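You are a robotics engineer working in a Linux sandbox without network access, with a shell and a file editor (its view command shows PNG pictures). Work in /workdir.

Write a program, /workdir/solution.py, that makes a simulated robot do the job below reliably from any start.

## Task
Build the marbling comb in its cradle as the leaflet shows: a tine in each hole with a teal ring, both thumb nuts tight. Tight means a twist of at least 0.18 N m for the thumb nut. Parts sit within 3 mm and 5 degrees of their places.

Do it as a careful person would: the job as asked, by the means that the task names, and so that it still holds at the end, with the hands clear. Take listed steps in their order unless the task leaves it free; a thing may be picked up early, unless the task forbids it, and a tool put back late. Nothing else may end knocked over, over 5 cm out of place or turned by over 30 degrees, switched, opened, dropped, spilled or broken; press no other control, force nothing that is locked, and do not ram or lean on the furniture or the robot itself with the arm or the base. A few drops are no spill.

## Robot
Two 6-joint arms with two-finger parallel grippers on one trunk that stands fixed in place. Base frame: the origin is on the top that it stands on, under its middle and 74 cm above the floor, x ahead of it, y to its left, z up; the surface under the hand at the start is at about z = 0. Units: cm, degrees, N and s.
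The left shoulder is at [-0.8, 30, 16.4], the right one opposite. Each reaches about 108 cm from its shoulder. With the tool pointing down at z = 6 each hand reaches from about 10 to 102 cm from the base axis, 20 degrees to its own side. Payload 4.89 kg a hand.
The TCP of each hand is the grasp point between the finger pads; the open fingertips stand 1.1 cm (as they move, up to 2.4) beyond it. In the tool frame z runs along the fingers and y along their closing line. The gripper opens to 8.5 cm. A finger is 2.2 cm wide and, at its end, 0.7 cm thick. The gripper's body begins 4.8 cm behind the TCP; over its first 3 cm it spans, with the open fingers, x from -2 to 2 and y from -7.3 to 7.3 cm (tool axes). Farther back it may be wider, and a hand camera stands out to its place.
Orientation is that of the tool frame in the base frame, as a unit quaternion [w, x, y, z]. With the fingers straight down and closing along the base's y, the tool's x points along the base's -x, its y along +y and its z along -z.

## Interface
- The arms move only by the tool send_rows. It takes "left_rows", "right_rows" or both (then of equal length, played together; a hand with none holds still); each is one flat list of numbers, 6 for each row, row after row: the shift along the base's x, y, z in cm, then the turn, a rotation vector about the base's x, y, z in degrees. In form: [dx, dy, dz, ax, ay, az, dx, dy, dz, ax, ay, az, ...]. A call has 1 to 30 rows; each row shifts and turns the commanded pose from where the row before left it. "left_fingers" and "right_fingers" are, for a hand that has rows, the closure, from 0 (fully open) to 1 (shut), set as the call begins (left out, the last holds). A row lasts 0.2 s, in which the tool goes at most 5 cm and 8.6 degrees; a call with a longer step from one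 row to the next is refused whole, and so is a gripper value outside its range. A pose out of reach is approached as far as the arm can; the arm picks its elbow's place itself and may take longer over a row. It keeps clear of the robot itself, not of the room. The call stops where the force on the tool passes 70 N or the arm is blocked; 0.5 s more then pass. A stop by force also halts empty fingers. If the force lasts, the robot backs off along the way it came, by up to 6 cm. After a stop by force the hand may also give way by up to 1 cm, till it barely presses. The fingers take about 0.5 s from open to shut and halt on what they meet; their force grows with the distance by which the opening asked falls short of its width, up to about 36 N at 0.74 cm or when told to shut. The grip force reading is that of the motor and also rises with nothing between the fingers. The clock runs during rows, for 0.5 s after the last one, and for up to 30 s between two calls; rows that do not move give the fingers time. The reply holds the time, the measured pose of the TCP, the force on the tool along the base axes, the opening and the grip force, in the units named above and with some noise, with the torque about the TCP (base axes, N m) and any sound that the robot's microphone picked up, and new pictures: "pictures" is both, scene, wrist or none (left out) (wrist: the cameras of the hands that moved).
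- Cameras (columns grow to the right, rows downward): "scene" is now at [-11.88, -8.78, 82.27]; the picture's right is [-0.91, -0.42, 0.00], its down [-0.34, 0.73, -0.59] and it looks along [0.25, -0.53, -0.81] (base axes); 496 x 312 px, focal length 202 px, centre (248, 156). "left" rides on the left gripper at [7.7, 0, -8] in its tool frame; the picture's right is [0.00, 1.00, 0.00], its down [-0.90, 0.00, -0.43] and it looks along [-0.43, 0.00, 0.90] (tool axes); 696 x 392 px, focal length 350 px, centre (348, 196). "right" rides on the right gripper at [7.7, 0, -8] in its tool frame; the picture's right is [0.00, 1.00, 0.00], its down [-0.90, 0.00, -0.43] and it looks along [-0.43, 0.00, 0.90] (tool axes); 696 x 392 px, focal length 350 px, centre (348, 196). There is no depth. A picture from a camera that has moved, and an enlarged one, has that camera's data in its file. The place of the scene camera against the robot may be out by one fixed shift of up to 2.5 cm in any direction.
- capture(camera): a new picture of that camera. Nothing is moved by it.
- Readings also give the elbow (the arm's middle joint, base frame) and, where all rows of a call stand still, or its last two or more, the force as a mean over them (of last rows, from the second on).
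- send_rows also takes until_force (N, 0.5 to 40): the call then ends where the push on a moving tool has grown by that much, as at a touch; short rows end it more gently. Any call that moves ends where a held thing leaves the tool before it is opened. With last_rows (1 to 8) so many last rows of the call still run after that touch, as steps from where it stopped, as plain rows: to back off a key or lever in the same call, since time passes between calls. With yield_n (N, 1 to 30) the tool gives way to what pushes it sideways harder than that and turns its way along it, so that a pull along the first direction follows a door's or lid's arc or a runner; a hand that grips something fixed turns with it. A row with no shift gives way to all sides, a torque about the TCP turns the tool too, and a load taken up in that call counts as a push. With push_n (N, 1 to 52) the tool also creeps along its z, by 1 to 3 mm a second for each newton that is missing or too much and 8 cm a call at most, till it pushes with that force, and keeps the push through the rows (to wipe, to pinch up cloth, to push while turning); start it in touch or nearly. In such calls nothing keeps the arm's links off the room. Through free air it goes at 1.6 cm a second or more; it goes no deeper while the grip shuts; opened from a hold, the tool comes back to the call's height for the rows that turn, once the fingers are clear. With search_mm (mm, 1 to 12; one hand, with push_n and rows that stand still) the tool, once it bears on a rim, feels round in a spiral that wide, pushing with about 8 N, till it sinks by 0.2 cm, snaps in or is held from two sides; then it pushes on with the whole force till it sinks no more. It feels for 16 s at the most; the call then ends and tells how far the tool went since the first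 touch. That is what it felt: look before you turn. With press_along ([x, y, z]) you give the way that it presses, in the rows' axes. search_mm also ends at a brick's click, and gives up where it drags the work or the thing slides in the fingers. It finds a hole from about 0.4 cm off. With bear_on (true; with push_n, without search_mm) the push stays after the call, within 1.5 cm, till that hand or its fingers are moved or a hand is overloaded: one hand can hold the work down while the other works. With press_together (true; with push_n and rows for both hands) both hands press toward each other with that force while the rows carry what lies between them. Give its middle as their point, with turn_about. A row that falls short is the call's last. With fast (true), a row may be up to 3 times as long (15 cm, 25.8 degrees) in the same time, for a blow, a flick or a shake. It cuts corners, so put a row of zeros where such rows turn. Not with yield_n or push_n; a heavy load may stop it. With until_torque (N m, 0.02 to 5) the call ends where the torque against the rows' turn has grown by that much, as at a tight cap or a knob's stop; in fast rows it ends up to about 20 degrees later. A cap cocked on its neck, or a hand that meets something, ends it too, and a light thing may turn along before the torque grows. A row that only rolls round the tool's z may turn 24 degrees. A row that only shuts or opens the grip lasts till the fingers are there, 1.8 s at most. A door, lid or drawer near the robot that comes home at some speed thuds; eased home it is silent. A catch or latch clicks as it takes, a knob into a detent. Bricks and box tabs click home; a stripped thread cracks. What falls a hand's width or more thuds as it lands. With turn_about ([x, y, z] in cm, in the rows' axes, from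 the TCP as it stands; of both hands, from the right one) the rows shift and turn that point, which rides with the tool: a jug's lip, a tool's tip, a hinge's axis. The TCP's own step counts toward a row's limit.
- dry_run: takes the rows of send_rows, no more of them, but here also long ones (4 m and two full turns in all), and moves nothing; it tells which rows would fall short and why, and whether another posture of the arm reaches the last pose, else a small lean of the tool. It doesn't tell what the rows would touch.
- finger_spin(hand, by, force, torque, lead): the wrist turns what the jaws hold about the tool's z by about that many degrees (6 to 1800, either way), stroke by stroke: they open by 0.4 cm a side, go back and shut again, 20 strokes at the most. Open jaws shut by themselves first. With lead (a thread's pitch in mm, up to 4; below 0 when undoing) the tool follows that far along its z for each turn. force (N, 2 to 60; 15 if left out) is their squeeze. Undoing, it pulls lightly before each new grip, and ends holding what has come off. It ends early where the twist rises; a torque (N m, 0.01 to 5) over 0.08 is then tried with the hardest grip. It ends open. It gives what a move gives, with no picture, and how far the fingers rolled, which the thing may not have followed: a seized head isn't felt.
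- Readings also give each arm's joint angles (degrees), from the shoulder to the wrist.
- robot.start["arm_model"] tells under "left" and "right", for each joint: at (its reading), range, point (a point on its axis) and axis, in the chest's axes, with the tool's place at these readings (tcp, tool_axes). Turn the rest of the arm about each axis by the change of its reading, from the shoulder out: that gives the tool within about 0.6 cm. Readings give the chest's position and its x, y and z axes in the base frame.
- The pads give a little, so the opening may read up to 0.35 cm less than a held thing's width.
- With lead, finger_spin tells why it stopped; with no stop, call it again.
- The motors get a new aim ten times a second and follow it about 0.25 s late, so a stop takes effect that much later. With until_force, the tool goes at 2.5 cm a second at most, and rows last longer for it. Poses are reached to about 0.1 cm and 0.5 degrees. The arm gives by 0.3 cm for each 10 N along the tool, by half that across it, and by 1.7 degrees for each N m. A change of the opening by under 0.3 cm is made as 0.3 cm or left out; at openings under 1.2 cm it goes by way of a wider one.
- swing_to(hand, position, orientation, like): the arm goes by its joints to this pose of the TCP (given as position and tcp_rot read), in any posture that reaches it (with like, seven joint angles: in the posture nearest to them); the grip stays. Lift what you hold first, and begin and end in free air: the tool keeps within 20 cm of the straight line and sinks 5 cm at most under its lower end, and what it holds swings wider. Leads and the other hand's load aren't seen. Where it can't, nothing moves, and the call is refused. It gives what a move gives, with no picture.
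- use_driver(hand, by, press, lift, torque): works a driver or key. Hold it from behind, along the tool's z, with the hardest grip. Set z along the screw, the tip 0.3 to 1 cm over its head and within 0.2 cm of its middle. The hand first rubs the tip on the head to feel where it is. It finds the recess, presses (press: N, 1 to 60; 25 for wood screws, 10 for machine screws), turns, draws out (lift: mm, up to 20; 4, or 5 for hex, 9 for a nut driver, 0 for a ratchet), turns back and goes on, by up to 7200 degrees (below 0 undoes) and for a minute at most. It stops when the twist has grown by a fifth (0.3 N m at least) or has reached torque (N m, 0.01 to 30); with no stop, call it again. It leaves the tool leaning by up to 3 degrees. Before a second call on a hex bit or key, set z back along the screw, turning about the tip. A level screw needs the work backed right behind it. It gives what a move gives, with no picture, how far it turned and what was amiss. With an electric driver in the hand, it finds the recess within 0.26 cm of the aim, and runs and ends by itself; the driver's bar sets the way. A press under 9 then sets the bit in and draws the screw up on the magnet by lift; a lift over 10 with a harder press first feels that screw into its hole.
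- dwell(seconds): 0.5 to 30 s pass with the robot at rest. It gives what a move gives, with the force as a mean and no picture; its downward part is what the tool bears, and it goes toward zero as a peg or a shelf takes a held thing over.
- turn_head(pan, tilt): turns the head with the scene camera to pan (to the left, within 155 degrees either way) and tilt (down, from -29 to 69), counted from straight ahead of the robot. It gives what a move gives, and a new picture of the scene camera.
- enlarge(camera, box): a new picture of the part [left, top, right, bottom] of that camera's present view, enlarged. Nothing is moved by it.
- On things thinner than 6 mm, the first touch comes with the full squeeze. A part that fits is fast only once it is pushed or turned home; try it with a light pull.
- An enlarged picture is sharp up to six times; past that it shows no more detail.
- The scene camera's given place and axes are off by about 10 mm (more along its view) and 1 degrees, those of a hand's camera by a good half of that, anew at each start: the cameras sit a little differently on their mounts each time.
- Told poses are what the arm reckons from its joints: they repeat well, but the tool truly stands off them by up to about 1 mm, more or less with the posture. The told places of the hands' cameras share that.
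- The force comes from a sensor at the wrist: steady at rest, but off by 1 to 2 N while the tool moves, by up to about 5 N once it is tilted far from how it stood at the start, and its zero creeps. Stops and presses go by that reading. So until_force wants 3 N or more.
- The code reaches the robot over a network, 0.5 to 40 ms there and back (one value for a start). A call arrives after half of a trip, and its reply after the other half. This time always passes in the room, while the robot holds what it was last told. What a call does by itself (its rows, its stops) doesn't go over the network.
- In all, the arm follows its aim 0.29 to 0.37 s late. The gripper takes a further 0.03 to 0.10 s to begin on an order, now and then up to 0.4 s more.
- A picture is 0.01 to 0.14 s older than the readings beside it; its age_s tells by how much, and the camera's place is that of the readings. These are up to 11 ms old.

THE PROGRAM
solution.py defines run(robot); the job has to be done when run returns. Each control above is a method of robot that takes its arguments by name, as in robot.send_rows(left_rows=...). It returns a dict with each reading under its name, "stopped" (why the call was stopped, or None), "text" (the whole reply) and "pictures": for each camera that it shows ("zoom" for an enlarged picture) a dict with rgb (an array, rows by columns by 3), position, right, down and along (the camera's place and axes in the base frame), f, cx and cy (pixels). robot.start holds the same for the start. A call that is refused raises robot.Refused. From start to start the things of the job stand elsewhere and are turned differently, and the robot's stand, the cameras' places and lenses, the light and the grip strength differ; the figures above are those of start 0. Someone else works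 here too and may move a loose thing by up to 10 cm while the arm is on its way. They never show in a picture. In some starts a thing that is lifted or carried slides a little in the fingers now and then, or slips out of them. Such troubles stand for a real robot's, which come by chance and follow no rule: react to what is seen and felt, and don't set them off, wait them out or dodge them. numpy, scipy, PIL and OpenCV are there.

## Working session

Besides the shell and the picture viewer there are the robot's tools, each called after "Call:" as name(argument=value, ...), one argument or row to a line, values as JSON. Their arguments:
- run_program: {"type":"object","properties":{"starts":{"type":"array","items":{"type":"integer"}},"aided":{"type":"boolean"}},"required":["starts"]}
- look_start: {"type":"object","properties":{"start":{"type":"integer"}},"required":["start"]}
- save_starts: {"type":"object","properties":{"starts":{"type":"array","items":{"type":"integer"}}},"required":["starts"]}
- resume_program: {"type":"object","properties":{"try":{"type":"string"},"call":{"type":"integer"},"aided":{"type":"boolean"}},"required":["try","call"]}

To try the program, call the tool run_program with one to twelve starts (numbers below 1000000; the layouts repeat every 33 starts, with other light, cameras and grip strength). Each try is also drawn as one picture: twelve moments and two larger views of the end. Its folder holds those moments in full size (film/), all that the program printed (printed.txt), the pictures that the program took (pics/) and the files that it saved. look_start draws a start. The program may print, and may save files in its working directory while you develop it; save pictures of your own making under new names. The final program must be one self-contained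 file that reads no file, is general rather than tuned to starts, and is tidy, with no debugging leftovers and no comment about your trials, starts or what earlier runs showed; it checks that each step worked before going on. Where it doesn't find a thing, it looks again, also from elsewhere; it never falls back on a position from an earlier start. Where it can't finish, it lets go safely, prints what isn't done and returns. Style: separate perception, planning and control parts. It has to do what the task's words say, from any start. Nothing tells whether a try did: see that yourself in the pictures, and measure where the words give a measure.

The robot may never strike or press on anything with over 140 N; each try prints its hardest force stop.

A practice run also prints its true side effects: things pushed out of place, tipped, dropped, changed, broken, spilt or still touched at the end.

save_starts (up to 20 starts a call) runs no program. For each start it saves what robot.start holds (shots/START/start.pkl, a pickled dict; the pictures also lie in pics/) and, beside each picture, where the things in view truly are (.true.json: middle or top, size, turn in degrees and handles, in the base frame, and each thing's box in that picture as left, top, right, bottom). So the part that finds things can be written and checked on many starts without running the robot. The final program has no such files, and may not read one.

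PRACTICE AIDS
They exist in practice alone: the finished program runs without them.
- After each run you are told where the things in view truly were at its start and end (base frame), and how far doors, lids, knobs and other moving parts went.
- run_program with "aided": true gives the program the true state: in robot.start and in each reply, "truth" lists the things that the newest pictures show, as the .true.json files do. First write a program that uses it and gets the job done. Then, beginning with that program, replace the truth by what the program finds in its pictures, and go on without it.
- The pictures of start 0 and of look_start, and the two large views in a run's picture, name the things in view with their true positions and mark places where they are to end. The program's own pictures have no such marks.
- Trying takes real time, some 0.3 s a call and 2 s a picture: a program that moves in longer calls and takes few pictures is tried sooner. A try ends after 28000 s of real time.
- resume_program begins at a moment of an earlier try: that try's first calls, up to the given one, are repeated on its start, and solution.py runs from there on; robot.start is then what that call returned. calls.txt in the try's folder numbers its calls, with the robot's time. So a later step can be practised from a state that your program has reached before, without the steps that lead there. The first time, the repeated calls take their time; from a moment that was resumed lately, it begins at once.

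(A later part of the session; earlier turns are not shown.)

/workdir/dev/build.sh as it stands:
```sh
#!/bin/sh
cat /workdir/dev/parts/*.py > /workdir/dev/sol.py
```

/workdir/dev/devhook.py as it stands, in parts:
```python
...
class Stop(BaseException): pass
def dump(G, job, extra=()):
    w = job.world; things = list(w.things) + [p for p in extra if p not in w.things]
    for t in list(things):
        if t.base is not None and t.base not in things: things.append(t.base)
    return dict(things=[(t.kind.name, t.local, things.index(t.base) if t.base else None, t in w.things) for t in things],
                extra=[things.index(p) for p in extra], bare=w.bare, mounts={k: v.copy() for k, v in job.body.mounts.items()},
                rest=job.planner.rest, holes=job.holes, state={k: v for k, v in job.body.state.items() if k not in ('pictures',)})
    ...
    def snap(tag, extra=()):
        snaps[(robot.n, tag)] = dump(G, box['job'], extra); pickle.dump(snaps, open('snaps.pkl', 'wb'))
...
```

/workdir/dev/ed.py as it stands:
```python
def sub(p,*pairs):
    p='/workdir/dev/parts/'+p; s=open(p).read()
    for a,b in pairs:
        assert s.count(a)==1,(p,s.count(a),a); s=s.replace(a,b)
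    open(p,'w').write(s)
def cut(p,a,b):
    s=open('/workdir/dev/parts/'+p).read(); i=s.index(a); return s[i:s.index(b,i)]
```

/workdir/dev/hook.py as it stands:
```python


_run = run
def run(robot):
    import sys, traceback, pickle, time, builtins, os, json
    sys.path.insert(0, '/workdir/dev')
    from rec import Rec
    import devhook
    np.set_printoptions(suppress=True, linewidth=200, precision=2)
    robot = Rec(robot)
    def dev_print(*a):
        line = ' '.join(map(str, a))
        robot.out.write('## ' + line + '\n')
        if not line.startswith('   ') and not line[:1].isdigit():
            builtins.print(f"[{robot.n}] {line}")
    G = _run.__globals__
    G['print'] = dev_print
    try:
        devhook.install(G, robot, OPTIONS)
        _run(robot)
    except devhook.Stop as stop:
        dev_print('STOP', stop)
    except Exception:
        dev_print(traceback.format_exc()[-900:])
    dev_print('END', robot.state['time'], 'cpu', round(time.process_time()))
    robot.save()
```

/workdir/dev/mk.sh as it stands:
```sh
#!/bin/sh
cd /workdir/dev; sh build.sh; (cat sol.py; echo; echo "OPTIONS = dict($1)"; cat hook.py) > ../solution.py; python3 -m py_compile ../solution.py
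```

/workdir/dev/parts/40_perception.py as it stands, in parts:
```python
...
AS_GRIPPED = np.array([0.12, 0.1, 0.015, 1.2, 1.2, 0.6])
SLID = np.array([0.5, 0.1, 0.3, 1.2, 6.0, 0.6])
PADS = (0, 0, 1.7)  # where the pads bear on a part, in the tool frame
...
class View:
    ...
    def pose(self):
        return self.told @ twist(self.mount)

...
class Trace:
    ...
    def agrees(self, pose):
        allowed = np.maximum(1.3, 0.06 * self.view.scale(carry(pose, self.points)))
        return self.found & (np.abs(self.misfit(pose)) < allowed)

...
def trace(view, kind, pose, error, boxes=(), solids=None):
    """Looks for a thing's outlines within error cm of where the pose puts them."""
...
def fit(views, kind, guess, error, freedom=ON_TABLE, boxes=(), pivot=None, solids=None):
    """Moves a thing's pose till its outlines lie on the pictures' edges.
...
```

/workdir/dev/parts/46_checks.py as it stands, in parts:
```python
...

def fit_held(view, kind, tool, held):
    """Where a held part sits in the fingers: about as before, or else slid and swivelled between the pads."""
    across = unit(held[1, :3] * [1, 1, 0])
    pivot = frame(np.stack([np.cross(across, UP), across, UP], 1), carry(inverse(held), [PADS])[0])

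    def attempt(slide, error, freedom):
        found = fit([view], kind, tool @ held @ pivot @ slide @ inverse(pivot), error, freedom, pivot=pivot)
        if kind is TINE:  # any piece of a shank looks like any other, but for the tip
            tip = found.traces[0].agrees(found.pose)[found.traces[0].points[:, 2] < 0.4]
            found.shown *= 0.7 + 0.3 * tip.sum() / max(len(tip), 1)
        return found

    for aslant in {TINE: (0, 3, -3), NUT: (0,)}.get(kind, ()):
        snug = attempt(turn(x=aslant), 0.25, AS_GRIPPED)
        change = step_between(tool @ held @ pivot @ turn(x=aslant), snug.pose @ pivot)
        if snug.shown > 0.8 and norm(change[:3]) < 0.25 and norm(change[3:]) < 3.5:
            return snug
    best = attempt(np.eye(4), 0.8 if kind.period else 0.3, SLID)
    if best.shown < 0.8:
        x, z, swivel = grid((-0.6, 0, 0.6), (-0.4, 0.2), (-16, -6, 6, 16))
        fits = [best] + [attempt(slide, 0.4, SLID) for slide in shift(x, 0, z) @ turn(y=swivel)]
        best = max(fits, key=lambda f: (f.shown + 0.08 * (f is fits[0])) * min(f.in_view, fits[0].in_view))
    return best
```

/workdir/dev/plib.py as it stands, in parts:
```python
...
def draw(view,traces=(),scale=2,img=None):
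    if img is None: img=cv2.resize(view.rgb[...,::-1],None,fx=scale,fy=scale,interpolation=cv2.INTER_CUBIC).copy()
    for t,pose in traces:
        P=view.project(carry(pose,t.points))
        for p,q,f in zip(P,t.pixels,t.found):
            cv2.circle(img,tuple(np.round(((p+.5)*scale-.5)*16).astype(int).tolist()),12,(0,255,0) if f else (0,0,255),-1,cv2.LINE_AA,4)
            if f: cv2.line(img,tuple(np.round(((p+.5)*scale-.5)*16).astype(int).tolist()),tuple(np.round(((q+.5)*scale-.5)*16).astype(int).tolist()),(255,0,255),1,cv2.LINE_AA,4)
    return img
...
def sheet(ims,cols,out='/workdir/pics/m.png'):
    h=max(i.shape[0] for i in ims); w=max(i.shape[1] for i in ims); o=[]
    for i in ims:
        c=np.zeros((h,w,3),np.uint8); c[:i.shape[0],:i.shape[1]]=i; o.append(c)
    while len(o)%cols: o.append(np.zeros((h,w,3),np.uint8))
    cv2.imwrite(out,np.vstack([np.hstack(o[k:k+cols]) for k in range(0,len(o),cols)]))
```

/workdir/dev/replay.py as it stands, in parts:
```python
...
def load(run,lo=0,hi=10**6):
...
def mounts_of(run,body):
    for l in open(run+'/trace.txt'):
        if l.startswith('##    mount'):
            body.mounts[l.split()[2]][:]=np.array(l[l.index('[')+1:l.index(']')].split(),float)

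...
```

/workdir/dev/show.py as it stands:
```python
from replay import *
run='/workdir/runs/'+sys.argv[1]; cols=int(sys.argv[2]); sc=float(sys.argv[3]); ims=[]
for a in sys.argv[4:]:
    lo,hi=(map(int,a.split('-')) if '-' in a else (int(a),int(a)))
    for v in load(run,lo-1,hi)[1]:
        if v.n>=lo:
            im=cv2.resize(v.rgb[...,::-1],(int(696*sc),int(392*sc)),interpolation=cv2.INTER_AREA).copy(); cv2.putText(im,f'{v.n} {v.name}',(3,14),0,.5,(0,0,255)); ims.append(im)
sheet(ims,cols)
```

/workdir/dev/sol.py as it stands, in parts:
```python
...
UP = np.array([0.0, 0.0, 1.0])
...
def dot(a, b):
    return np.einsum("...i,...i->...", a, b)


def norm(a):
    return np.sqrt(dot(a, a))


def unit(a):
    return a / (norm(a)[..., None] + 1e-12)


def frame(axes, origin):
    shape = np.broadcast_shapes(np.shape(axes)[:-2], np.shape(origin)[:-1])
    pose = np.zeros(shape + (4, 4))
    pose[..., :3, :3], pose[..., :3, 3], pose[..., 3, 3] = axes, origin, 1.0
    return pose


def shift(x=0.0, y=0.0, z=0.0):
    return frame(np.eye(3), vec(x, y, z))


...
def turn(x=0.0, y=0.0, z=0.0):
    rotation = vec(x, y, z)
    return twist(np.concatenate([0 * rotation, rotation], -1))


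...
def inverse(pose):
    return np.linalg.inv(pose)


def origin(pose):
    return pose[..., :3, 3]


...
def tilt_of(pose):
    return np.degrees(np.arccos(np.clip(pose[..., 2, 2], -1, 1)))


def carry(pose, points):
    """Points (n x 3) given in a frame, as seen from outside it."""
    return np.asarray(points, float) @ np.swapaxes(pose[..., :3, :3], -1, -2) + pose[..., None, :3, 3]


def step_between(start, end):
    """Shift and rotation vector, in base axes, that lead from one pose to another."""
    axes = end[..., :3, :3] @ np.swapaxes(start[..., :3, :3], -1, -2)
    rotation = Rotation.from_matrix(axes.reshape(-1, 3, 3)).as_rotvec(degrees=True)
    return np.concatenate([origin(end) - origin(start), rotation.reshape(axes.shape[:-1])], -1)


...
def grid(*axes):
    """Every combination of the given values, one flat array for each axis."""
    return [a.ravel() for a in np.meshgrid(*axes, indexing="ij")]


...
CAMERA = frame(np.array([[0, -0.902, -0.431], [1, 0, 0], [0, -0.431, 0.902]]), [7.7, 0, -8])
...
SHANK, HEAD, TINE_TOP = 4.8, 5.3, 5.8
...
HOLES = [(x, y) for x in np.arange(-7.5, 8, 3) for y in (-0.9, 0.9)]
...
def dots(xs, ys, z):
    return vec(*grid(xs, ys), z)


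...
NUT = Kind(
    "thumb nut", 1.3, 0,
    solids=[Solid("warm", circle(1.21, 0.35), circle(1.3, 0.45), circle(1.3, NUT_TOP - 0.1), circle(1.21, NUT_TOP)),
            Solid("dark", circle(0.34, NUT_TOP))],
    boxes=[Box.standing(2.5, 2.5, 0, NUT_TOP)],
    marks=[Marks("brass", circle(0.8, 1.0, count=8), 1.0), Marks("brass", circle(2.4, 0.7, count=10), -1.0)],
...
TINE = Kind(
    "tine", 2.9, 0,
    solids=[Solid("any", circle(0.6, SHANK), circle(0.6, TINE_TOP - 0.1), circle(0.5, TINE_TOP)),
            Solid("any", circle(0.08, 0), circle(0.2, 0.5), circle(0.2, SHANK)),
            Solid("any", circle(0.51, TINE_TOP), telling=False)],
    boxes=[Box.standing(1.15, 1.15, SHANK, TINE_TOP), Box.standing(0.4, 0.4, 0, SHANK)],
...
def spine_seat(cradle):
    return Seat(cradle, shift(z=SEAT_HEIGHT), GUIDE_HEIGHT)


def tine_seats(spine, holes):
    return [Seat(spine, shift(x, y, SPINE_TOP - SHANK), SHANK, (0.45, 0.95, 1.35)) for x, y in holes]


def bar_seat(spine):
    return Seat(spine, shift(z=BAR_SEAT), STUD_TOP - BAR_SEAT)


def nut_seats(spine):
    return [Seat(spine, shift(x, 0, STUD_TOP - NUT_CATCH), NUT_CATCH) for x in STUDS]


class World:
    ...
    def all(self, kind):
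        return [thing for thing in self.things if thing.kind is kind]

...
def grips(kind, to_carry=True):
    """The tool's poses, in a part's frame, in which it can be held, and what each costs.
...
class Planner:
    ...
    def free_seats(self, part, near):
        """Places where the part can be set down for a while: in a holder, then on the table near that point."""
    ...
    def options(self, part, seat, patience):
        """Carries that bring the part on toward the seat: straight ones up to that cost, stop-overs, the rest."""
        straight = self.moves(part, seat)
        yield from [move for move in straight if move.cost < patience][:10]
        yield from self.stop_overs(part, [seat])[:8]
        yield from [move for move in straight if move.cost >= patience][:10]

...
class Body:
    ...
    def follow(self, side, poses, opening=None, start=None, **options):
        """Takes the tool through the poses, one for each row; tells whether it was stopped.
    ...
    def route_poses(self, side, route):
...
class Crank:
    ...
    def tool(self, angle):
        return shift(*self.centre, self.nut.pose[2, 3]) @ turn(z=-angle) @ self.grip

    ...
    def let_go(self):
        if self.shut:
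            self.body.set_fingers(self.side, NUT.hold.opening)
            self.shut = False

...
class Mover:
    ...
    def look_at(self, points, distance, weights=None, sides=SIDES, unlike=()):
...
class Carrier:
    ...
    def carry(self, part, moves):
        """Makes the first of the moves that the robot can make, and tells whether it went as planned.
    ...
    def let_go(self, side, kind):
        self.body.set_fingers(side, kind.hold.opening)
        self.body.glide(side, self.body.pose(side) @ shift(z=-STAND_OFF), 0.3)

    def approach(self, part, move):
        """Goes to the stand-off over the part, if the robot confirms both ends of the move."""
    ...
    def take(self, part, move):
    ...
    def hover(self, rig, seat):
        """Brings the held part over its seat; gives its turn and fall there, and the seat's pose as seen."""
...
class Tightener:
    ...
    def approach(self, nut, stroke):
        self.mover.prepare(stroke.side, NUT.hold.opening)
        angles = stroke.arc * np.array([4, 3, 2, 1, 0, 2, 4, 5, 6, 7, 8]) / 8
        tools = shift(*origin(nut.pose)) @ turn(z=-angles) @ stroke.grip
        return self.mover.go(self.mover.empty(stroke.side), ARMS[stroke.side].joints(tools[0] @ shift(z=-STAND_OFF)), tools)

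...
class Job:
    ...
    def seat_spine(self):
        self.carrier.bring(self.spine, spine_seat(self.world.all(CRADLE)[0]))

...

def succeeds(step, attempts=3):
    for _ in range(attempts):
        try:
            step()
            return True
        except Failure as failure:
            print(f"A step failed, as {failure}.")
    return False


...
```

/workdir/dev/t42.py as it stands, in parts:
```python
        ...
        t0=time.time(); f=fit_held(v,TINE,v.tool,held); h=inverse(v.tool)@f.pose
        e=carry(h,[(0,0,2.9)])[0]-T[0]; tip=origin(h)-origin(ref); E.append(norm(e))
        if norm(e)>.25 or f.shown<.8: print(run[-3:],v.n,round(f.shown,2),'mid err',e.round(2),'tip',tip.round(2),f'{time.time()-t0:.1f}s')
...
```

```bash
cd /workdir/dev; python3 - <<'E'
from ed import *
s=open('parts/46_checks.py').read(); a=s.index('def fit_held')
s=s[:a]+'''def fit_held(view, kind, tool, held):
    """Where a held part sits in the fingers: about as before, or else slid and swivelled between the pads.

    A tine is too thin for a picture to tell its distance, so its head is taken to keep that.
    """
    across, up, pads = unit(held[1, :3] * [1, 1, 0]), UP, carry(inverse(held), [PADS])[0]
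    if kind is TINE:
        pads = HEAD * UP
        up = unit(origin(inverse(held) @ CAMERA) - pads)
        across = unit(across - up * dot(across, up))
    pivot = frame(np.stack([np.cross(across, up), across, up], 1), pads)
    loose = SLID * [1, 1, 0.03 if kind is TINE else 1, 1, 1, 1]

    def attempt(slide, error, freedom):
        found = fit([view], kind, tool @ held @ pivot @ slide @ inverse(pivot), error, freedom, pivot=pivot)
        if kind is TINE:  # any piece of a shank looks like any other, but for the tip
            tip = found.traces[0].agrees(found.pose)[found.traces[0].points[:, 2] < 0.4]
            found.shown *= 0.7 + 0.3 * tip.sum() / max(len(tip), 1)
        return found

    for aslant in {TINE: (0, 3, -3), NUT: (0,)}.get(kind, ()):
        snug = attempt(turn(x=aslant), 0.25, AS_GRIPPED)
        change = step_between(tool @ held @ pivot @ turn(x=aslant), snug.pose @ pivot)
        if snug.shown > 0.8 and norm(change[:3]) < 0.25 and norm(change[3:]) < 3.5:
            return snug
    best = attempt(np.eye(4), 0.8 if kind.period else 0.3, loose)
    if best.shown < 0.8:
        x, z, swivel = grid((-0.5, 0, 0.5), (0,) if kind is TINE else (-0.4, 0.2), (-16, -10, -4, 4, 10, 16))
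        fits = [best] + [attempt(slide, 0.4, loose) for slide in shift(x, 0, z) @ turn(y=swivel)]
        best = max(fits, key=lambda f: (f.shown + 0.08 * (f is fits[0])) * min(f.in_view, fits[0].in_view))
    return best

'''
open('parts/46_checks.py','w').write(s)
E
sh build.sh; sed -i 's/E.append(norm(e))/E.append(norm(np.cross(tip,ref[:3,2])))/' t42.py; python3 t42.py none 0 & python3 t42.py none 1; wait;  python3 t42.py slide 0 | tail -22 & python3 t42.py slide 1 | tail -1; wait
```

```text
100 207 0.86 mid err [-0.59 -0.02  0.14] tip [-1.35  0.03  0.36] 1.4s
111 108 0.71 mid err [ 0.21 -0.02 -0.23] tip [ 0.37 -0.06 -0.35] 1.5s
111 113 0.72 mid err [ 0.11 -0.09 -0.1 ] tip [ 0.25 -0.06 -0.24] 1.5s
111 200 0.86 mid err [-0.54 -0.06  0.04] tip [-1.15 -0.02  0.25] 1.3s
111 224 0.73 mid err [-0.39 -0.    0.54] tip [-1.57  0.04  0.78] 2.0s
111 228 0.68 mid err [ 0.27 -0.07 -0.12] tip [ 0.43  0.01 -0.26] 1.3s
111 233 0.83 mid err [-0.53 -0.03  0.14] tip [-1.3   0.06  0.33] 1.5s
60 [0.101 0.219 0.366 1.752]
109 141 0.72 mid err [ 0.23 -0.06 -0.14] tip [ 0.39 -0.02 -0.34] 1.5s
109 146 0.7 mid err [ 0.26  0.   -0.12] tip [ 0.41 -0.03 -0.34] 1.5s
109 169 0.75 mid err [ 0.23  0.04 -0.07] tip [ 0.43 -0.02 -0.33] 1.5s
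109 174 0.67 mid err [ 0.21  0.   -0.04] tip [ 0.43 -0.03 -0.33] 1.5s
109 260 0.9 mid err [-0.6  -0.04  0.22] tip [-1.43  0.09  0.52] 1.7s
109 343 0.69 mid err [ 0.1  -0.05 -0.05] tip [ 0.3  -0.12 -0.29] 1.6s
115 125 0.69 mid err [ 0.33 -0.12 -0.31] tip [ 0.49 -0.1  -0.51] 1.5s
115 130 0.75 mid err [ 0.18 -0.    0.  ] tip [ 0.02 -0.04  0.09] 1.5s
115 216 0.82 mid err [-0.56  0.01 -0.01] tip [-1.31  0.02  0.24] 2.0s
115 225 0.8 mid err [-0.42 -0.06  0.49] tip [-1.58 -0.    0.77] 1.5s
115 244 0.82 mid err [-0.62 -0.05  0.12] tip [-1.33 -0.    0.36] 2.0s
115 248 0.9 mid err [-0.57  0.    0.02] tip [-1.27  0.01  0.27] 1.4s
115 253 0.88 mid err [-0.59 -0.05 -0.  ] tip [-1.27 -0.02  0.27] 1.5s
62 [0.077 0.289 0.695 1.757]
100 264 0.91 mid err [-0.22  0.06  0.15] tip [-0.12 -0.01  0.16] 0.2s
100 290 0.65 mid err [-0.77  0.08 -0.58] tip [-0.61 -0.1  -0.55] 1.6s
100 294 0.93 mid err [ 0.19 -0.01 -0.25] tip [ 0.21 -0.29 -0.16] 1.1s
100 299 0.89 mid err [ 0.2  -0.02 -0.32] tip [ 0.28 -0.26 -0.2 ] 0.2s
100 416 0.94 mid err [-0.27  0.02  0.21] tip [ 0.09 -0.03  0.09] 1.3s
105 83 0.99 mid err [-0.16 -0.1   0.23] tip [-0.15  0.    0.08] 1.4s
111 104 0.86 mid err [-0.03 -0.02 -0.28] tip [ 0.18 -0.08 -0.45] 0.2s
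111 108 0.75 mid err [ 0.2  -0.02 -0.21] tip [ 0.35 -0.06 -0.34] 1.6s
111 113 0.9 mid err [ 0.09 -0.1  -0.23] tip [-0.06 -0.06 -0.08] 1.6s
111 144 0.79 mid err [ 0.14  0.02 -0.25] tip [ 0.02 -0.11 -0.23] 1.5s
111 200 0.95 mid err [-0.56 -0.05  0.19] tip [-1.24 -0.02  0.41] 1.4s
111 205 0.98 mid err [-0.19 -0.02  0.25] tip [-0.08 -0.01  0.23] 0.3s
111 224 0.8 mid err [-0.48  0.01  0.08] tip [-1.3   0.02  0.29] 2.1s
111 228 0.81 mid err [-0.63 -0.06  0.21] tip [-1.38  0.03  0.4 ] 1.4s
111 233 0.76 mid err [-0.45 -0.03  0.05] tip [-1.26  0.06  0.25] 1.6s
111 254 0.95 mid err [-0.21 -0.09  0.26] tip [-0.16 -0.21  0.21] 0.1s
111 286 0.96 mid err [-0.16  0.08  0.21] tip [-0.13 -0.08  0.09] 1.6s
111 321 0.81 mid err [ 0.13 -0.02 -0.33] tip [ 0.1   0.02 -0.14] 0.0s
111 324 0.81 mid err [ 0.06 -0.04 -0.73] tip [ 0.35  0.03 -1.04] 0.2s
111 366 0.76 mid err [-0.25  0.06  0.31] tip [-0.26  0.09  0.19] 1.5s
111 376 0.94 mid err [-0.19 -0.01  0.19] tip [-0.01  0.07 -0.04] 0.2s
60 [0.183 0.391 0.635 1.711]
62 [0.167 0.372 0.54  1.679]
```

```bash
cd /workdir/dev; cat > t43.py <<'E'
from replay import *
ims=[]
for a in sys.argv[1:]:
    r,n=a.split('/'); n=int(n); run='/workdir/runs/036_start'+r
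    b,views,_=load(run,n-1,n); mounts_of(run,b); v=views[-1]; st=v.state
    T=[carry(inverse(v.tool),[t['centre']])[0] for t in st.get('truth',[]) if t['name']=='comb tine']
    T=[c for c in T if abs(c[1])<.5 and 2<c[2]<6 and abs(c[0])<3]
    H=inverse(grips(TINE)[0]); k=np.argmin(norm(carry(H,[(0,0,2.9)])[:,0]-T[0])); held=H[k]
    t=trace(v,TINE,v.tool@held,.2); f=fit_held(v,TINE,v.tool,held); print(a,k,T[0].round(2),carry(held,[(0,0,2.9)]).round(2),round(f.shown,2))
    ims+=[draw(v,[(t,v.tool@held)],2)[:,560:860],draw(v,[(f.traces[0],f.pose)],2)[:,560:860]]
sheet(ims,6)
E
python3 t43.py 111/200 111/108 109/141 115/216 115/248 111/224
```

```text
111/200 7 [0.1  0.03 4.16] [[0.18 0.   4.13]] 0.86
111/108 9 [ 0.94 -0.02  3.91] [[0.98 0.   3.84]] 0.71
109/141 9 [0.94 0.03 3.84] [[0.98 0.   3.84]] 0.72
115/216 7 [ 0.1  -0.03  4.17] [[0.18 0.   4.13]] 0.82
115/248 7 [ 0.14 -0.04  4.18] [[0.18 0.   4.13]] 0.9
111/224 7 [0.07 0.02 4.12] [[0.18 0.   4.13]] 0.73
```

View /workdir/pics/m.png

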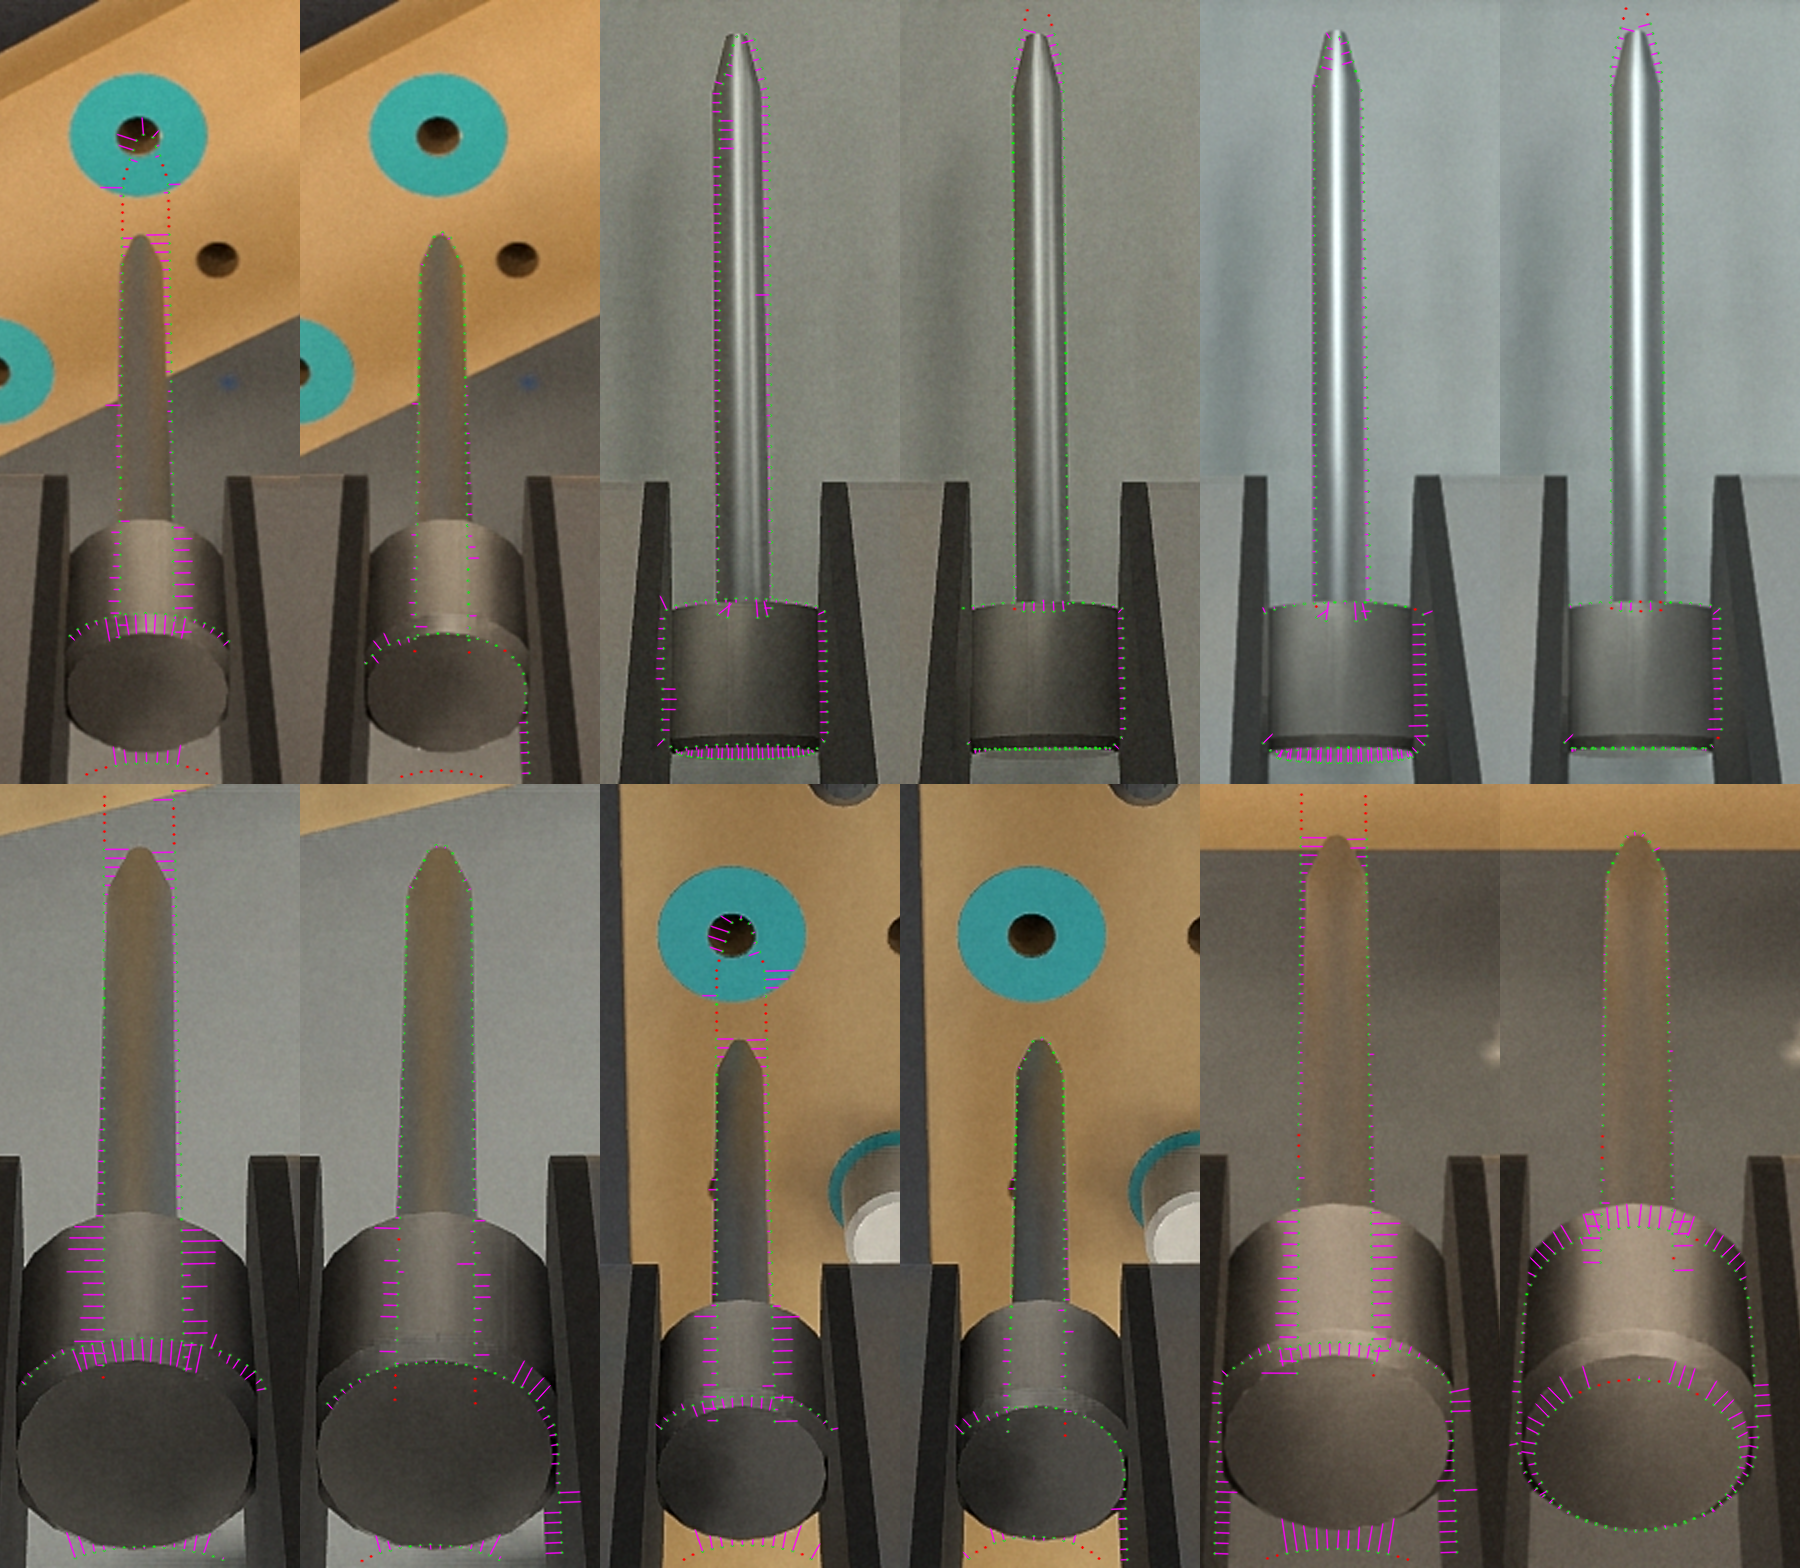

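```bash
cd /workdir/dev; cat > t42.py <<'E'
from replay import *
import time
if not os.path.exists('/tmp/held.pkl'):
    D=[]
    for run in sorted(glob.glob('/workdir/runs/036_start1*')):
        b,views,_=load(run,0,420); mounts_of(run,b); last=-9
        for v in views:
            st=v.state
            if 'zoom' not in v.name or abs(st[v.side+'_opening']-1.17)>.15: continue
            T=[(carry(inverse(v.tool),[t['centre']])[0],t['tilt']) for t in st.get('truth',[]) if t['name']=='comb tine']
            T=[c for c in T if abs(c[0][1])<.5 and 2<c[0][2]<6 and abs(c[0][0])<3]
            if not T or ('start100' in run and v.n>312): continue
            H=inverse(grips(TINE)[0]); held=H[np.argmin(norm(carry(H,[(0,0,2.9)])[:,0]-T[0][0])+.05*abs(tilt_of(v.tool@H)-T[0][1]))]
            v.whole=None; D.append((run[-3:],v,held,T[0][0]))
    pickle.dump(D,open('/tmp/held.pkl','wb'))
D=pickle.load(open('/tmp/held.pkl','rb'))
def variant(ray,snugz,loosez,tipw):
  def fit_held(view, kind, tool, held):
    across, up, pads = unit(held[1, :3] * [1, 1, 0]), UP, carry(inverse(held), [PADS])[0]
    if ray:
        pads = HEAD * UP
        up = unit(origin(inverse(held) @ CAMERA) - pads)
        across = unit(across - up * dot(across, up))
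    pivot = frame(np.stack([np.cross(across, up), across, up], 1), pads)
    loose = SLID.copy(); loose[2]=loosez; tight=AS_GRIPPED.copy(); tight[2]=snugz
    def attempt(slide, error, freedom):
        found = fit([view], kind, tool @ held @ pivot @ slide @ inverse(pivot), error, freedom, pivot=pivot)
        tip = found.traces[0].agrees(found.pose)[found.traces[0].points[:, 2] < 0.4]
        found.shown *= 1-tipw + tipw * tip.sum() / max(len(tip), 1)
        return found
    for aslant in (0, 3, -3):
        snug = attempt(turn(x=aslant), 0.25, tight)
        change = step_between(tool @ held @ pivot @ turn(x=aslant), snug.pose @ pivot)
        if snug.shown > 0.8 and norm(change[:3]) < 0.3 and norm(change[3:]) < 3.5:
            return snug
    best = attempt(np.eye(4), 0.3, loose)
    if best.shown < 0.8:
        x, z, swivel = grid((-0.5, 0, 0.5), (0,), (-16, -10, -4, 4, 10, 16))
        fits = [best] + [attempt(slide, 0.4, loose) for slide in shift(x, 0, z) @ turn(y=swivel)]
        best = max(fits, key=lambda f: (f.shown + 0.08 * (f is fits[0])) * min(f.in_view, fits[0].in_view))
    return best
  return fit_held
for args in eval(sys.argv[1]):
  F=variant(*args)
  for mode in ('none','slide'):
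    rng=np.random.default_rng(0); E=[]; t0=time.time()
    for r,v,ref,mid in D[::1 if mode=='none' else 2]:
        held=ref
        if mode=='slide': held=held@shift(z=HEAD)@shift(rng.uniform(-.3,.3),0,rng.uniform(-.3,.3))@turn(y=rng.uniform(-8,8))@shift(z=-HEAD)
        h=inverse(v.tool)@F(v,TINE,v.tool,held).pose
        tip=origin(h)-(origin(ref)+(mid-carry(ref,[(0,0,2.9)])[0])*1.3); tip[1]=0
        E.append(norm(np.cross(tip,ref[:3,2])))
    print(args,mode,len(E),np.quantile(E,[.5,.8,.9,.97,1]),f'{time.time()-t0:.0f}s',flush=True)
E
python3 t42.py "[]"; python3 t42.py "[(0,.015,.3,0),(0,.015,.3,.3),(0,.015,.03,.3)]" & python3 t42.py "[(1,.015,.015,.3),(1,.03,.03,.3),(1,.05,.05,.3)]"; wait
```

```text
bash: 10049 Killed                     python3 t42.py "[]"
Traceback (most recent call last):
  File "/workdir/dev/t42.py", line 16, in <module>
    D=pickle.load(open('/tmp/held.pkl','rb'))
EOFError: Ran out of input
Traceback (most recent call last):
  File "/workdir/dev/t42.py", line 16, in <module>
    D=pickle.load(open('/tmp/held.pkl','rb'))
EOFError: Ran out of input
```

```bash
cd /workdir/dev; rm /tmp/held.pkl; free -m | head -2; python3 - <<'E'
s=open('t42.py').read()
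s=s.replace("v.whole=None; D.append","v.whole=None; v.state=None; v.colours=v.light=v.tint=None; D.append")
s=s.replace("    for r,v,ref,mid in D[::1 if mode=='none' else 2]:\n","    for r,v,ref,mid in D[::1 if mode=='none' else 2]:\n        v=wake(v)\n")
s=s.replace("def variant(","""import copy
def wake(v):
    v=copy.copy(v); v.colours=cv2.GaussianBlur(v.rgb.astype(np.float32),(0,0),.7); logs=np.log(v.colours+10)
    v.light,v.tint=logs.mean(-1)-v.table[0],logs[...,::2]-logs[...,1:2]-v.table[1]; return v
def variant(""")
open('t42.py','w').write(s)
E
python3 t42.py "[]"; python3 t42.py "[(0,.015,.3,0),(0,.015,.3,.3),(0,.015,.03,.3)]" & python3 t42.py "[(1,.015,.015,.3),(1,.03,.03,.3),(1,.05,.05,.3)]"; wait
```

```text
               total        used        free      shared  buff/cache   available
Mem:            3984         366        3546          13         292        3618
(0, 0.015, 0.3, 0) none 117 [0.107 0.181 0.237 0.355 0.495] 11s
(1, 0.015, 0.015, 0.3) none 117 [0.078 0.152 0.232 0.525 0.879] 24s
(0, 0.015, 0.3, 0) slide 59 [0.146 0.434 0.667 0.74  0.907] 15s
(0, 0.015, 0.3, 0.3) none 117 [0.102 0.158 0.222 0.309 0.439] 15s
(1, 0.015, 0.015, 0.3) slide 59 [0.145 0.247 0.322 0.463 0.643] 32s
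(0, 0.015, 0.3, 0.3) slide 59 [0.083 0.199 0.292 0.518 0.942] 20s
(1, 0.03, 0.03, 0.3) none 117 [0.073 0.149 0.229 0.513 0.603] 21s
(0, 0.015, 0.03, 0.3) none 117 [0.101 0.151 0.215 0.309 0.426] 22s
(1, 0.03, 0.03, 0.3) slide 59 [0.145 0.259 0.327 0.48  0.643] 29s
(0, 0.015, 0.03, 0.3) slide 59 [0.164 0.355 0.441 0.644 0.665] 31s
(1, 0.05, 0.05, 0.3) none 117 [0.067 0.138 0.184 0.529 0.849] 21s
(1, 0.05, 0.05, 0.3) slide 59 [0.143 0.232 0.314 0.488 0.641] 29s
```

```bash
cd /workdir/dev; python3 - <<'E'
s=open('parts/46_checks.py').read(); a=s.index('def fit_held')
s=s[:a]+'''def fit_held(view, kind, tool, held):
    """Where a held part sits in the fingers: about as before, or else slid and swivelled between the pads."""
    across = unit(held[1, :3] * [1, 1, 0])
    pivot = frame(np.stack([np.cross(across, UP), across, UP], 1), carry(inverse(held), [PADS])[0])

    def attempt(slide, error, freedom):
        found = fit([view], kind, tool @ held @ pivot @ slide @ inverse(pivot), error, freedom, pivot=pivot)
        if kind is TINE:  # any piece of a shank looks like any other, but for the tip
            tip = found.traces[0].agrees(found.pose)[found.traces[0].points[:, 2] < 0.4]
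            found.shown *= 0.7 + 0.3 * tip.sum() / max(len(tip), 1)
        return found

    for aslant in {TINE: (0, 3, -3), NUT: (0,)}.get(kind, ()):
        snug = attempt(turn(x=aslant), 0.25, AS_GRIPPED)
        change = step_between(tool @ held @ pivot @ turn(x=aslant), snug.pose @ pivot)
        if snug.shown > 0.8 and norm(change[:3]) < 0.3 and norm(change[3:]) < 3.5:
            return snug
    best = attempt(np.eye(4), 0.8 if kind.period else 0.3, SLID)
    if best.shown < 0.8:
        x, z, swivel = grid((-0.5, 0, 0.5), (-0.4, 0.2) if kind.period else (0,), (-16, -10, -4, 4, 10, 16))
        fits = [best] + [attempt(slide, 0.4, SLID) for slide in shift(x, 0, z) @ turn(y=swivel)]
        best = max(fits, key=lambda f: (f.shown + 0.08 * (f is fits[0])) * min(f.in_view, fits[0].in_view))
    return best

'''
open('parts/46_checks.py','w').write(s)
E
sh build.sh; python3 show.py 036_start105 2 1 88-101; grep -n "" /workdir/runs/036_start105/calls.txt | sed -n 84,92p | cut -c1-200
```

```text
84:84 135.2 s dry_run
85:85 140.8 s send_rows
86:86 141.9 s send_rows
87:87 144.4 s send_rows
88:88 144.5 s dry_run
89:89 146.8 s send_rows
90:90 146.8 s capture
91:91 146.9 s dry_run
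92:92 152.8 s send_rows
```

View /workdir/pics/m.png

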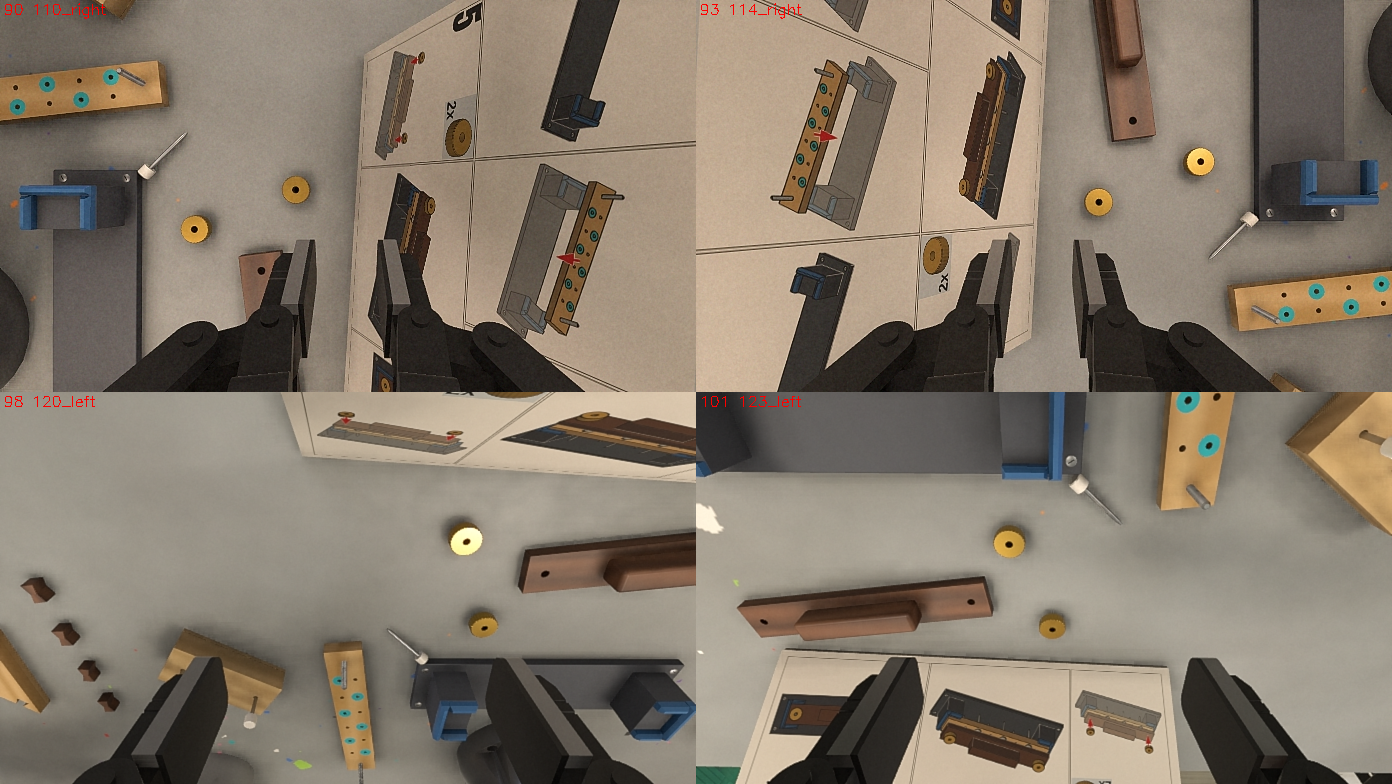

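```bash
cd /workdir/dev; cat > x_drop.py <<'E'
# practice only: lets parts go on their way, and photographs where they land
g=type('g',(),G)
def steps(self):
    return {'survey':self.scout.survey,'drops':lambda:drops(self)}
def drops(job):
    body,w,p=job.body,job.world,job.planner
    rng=np.random.default_rng(int(abs(w.all(g.NUT)[0].pose[0,3])*1000)); log=[]
    def drop(part,seat,at_end=False):
        try:
            move=next((m for m in p.options(part,seat,99) if job.carrier.approach(part,m)),None)
            if move is None: return G['print']('no move',part.kind.name)
            rig=job.carrier.take(part,move); side=move.side
            travel=body.travel
            def cut(side,route,opening=None):
                poses=body.route_poses(side,route); k=len(poses) if at_end else int(len(poses)*rng.uniform(.3,.95))
                body.follow(side,poses[:max(k-1,1)]); body.follow(side,np.concatenate([poses[max(k-1,1):k+4],poses[:k+4][-1:]]),part.kind.hold.opening+1)
                raise G['Dropped']('let go')
            body.travel=cut
            try: job.carrier.hover(rig,move.seat)
            except G['Dropped']: pass
            finally: body.travel=travel
        except G['Failure'] as f:
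            G['print']('failure',f)
            if part in w.things: return
            side=move.side
        near=g.origin(body.pose(side)); job.carrier.let_go(side,part.kind); n0=robot.n
        snap('find',[part]); poses=[]
        last=g.origin(body.pose(side)@g.shift(z=12))*[1,1,0]
        pts=last+g.dots([-10,0,10],[-10,0,10],1)
        for _ in range(3):
            try: v=job.mover.look_at(pts,32,unlike=poses); poses.append(body.pose(v.side))
            except G['Failure']: pass
        G['print']('DROP',part.kind.name,np.round(near,1),n0,robot.n)
        log.append((part.kind.name,near,n0,robot.n)); pickle.dump(log,open('drops.pkl','wb'))
    cr=w.all(g.CRADLE)[0]; S=G['Thing'](g.SPINE,g.spine_seat(cr).local,cr)
    tines=sorted(w.all(g.TINE),key=lambda t:t.pose[1,3]); nuts=sorted(w.all(g.NUT),key=lambda t:t.pose[1,3])
    def table(part): return p.free_seats(part,np.array([33,-35,0.]))[-60]
    for t in tines[:3]: drop(t,table(t))
    drop(nuts[0],table(nuts[0]))
    if opt.get('spine') or rng.random()<.3:
        drop(w.all(g.BAR)[0],table(w.all(g.BAR)[0])); drop(job.spine,g.spine_seat(cr)); return
    job.seat_spine()
    for k,t in enumerate(tines[3:]): drop(t,g.tine_seats(job.spine,[g.HOLES[rng.integers(12)]])[0],k==2)
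    drop(nuts[1],g.nut_seats(job.spine)[rng.integers(2)])
    drop(w.all(g.BAR)[0],g.bar_seat(job.spine))
G['Job'].steps=steps
G['succeeds'].__defaults__=(1,)
E
sh mk.sh "extra='/workdir/dev/x_drop.py'"
```

```text
(no output)
```

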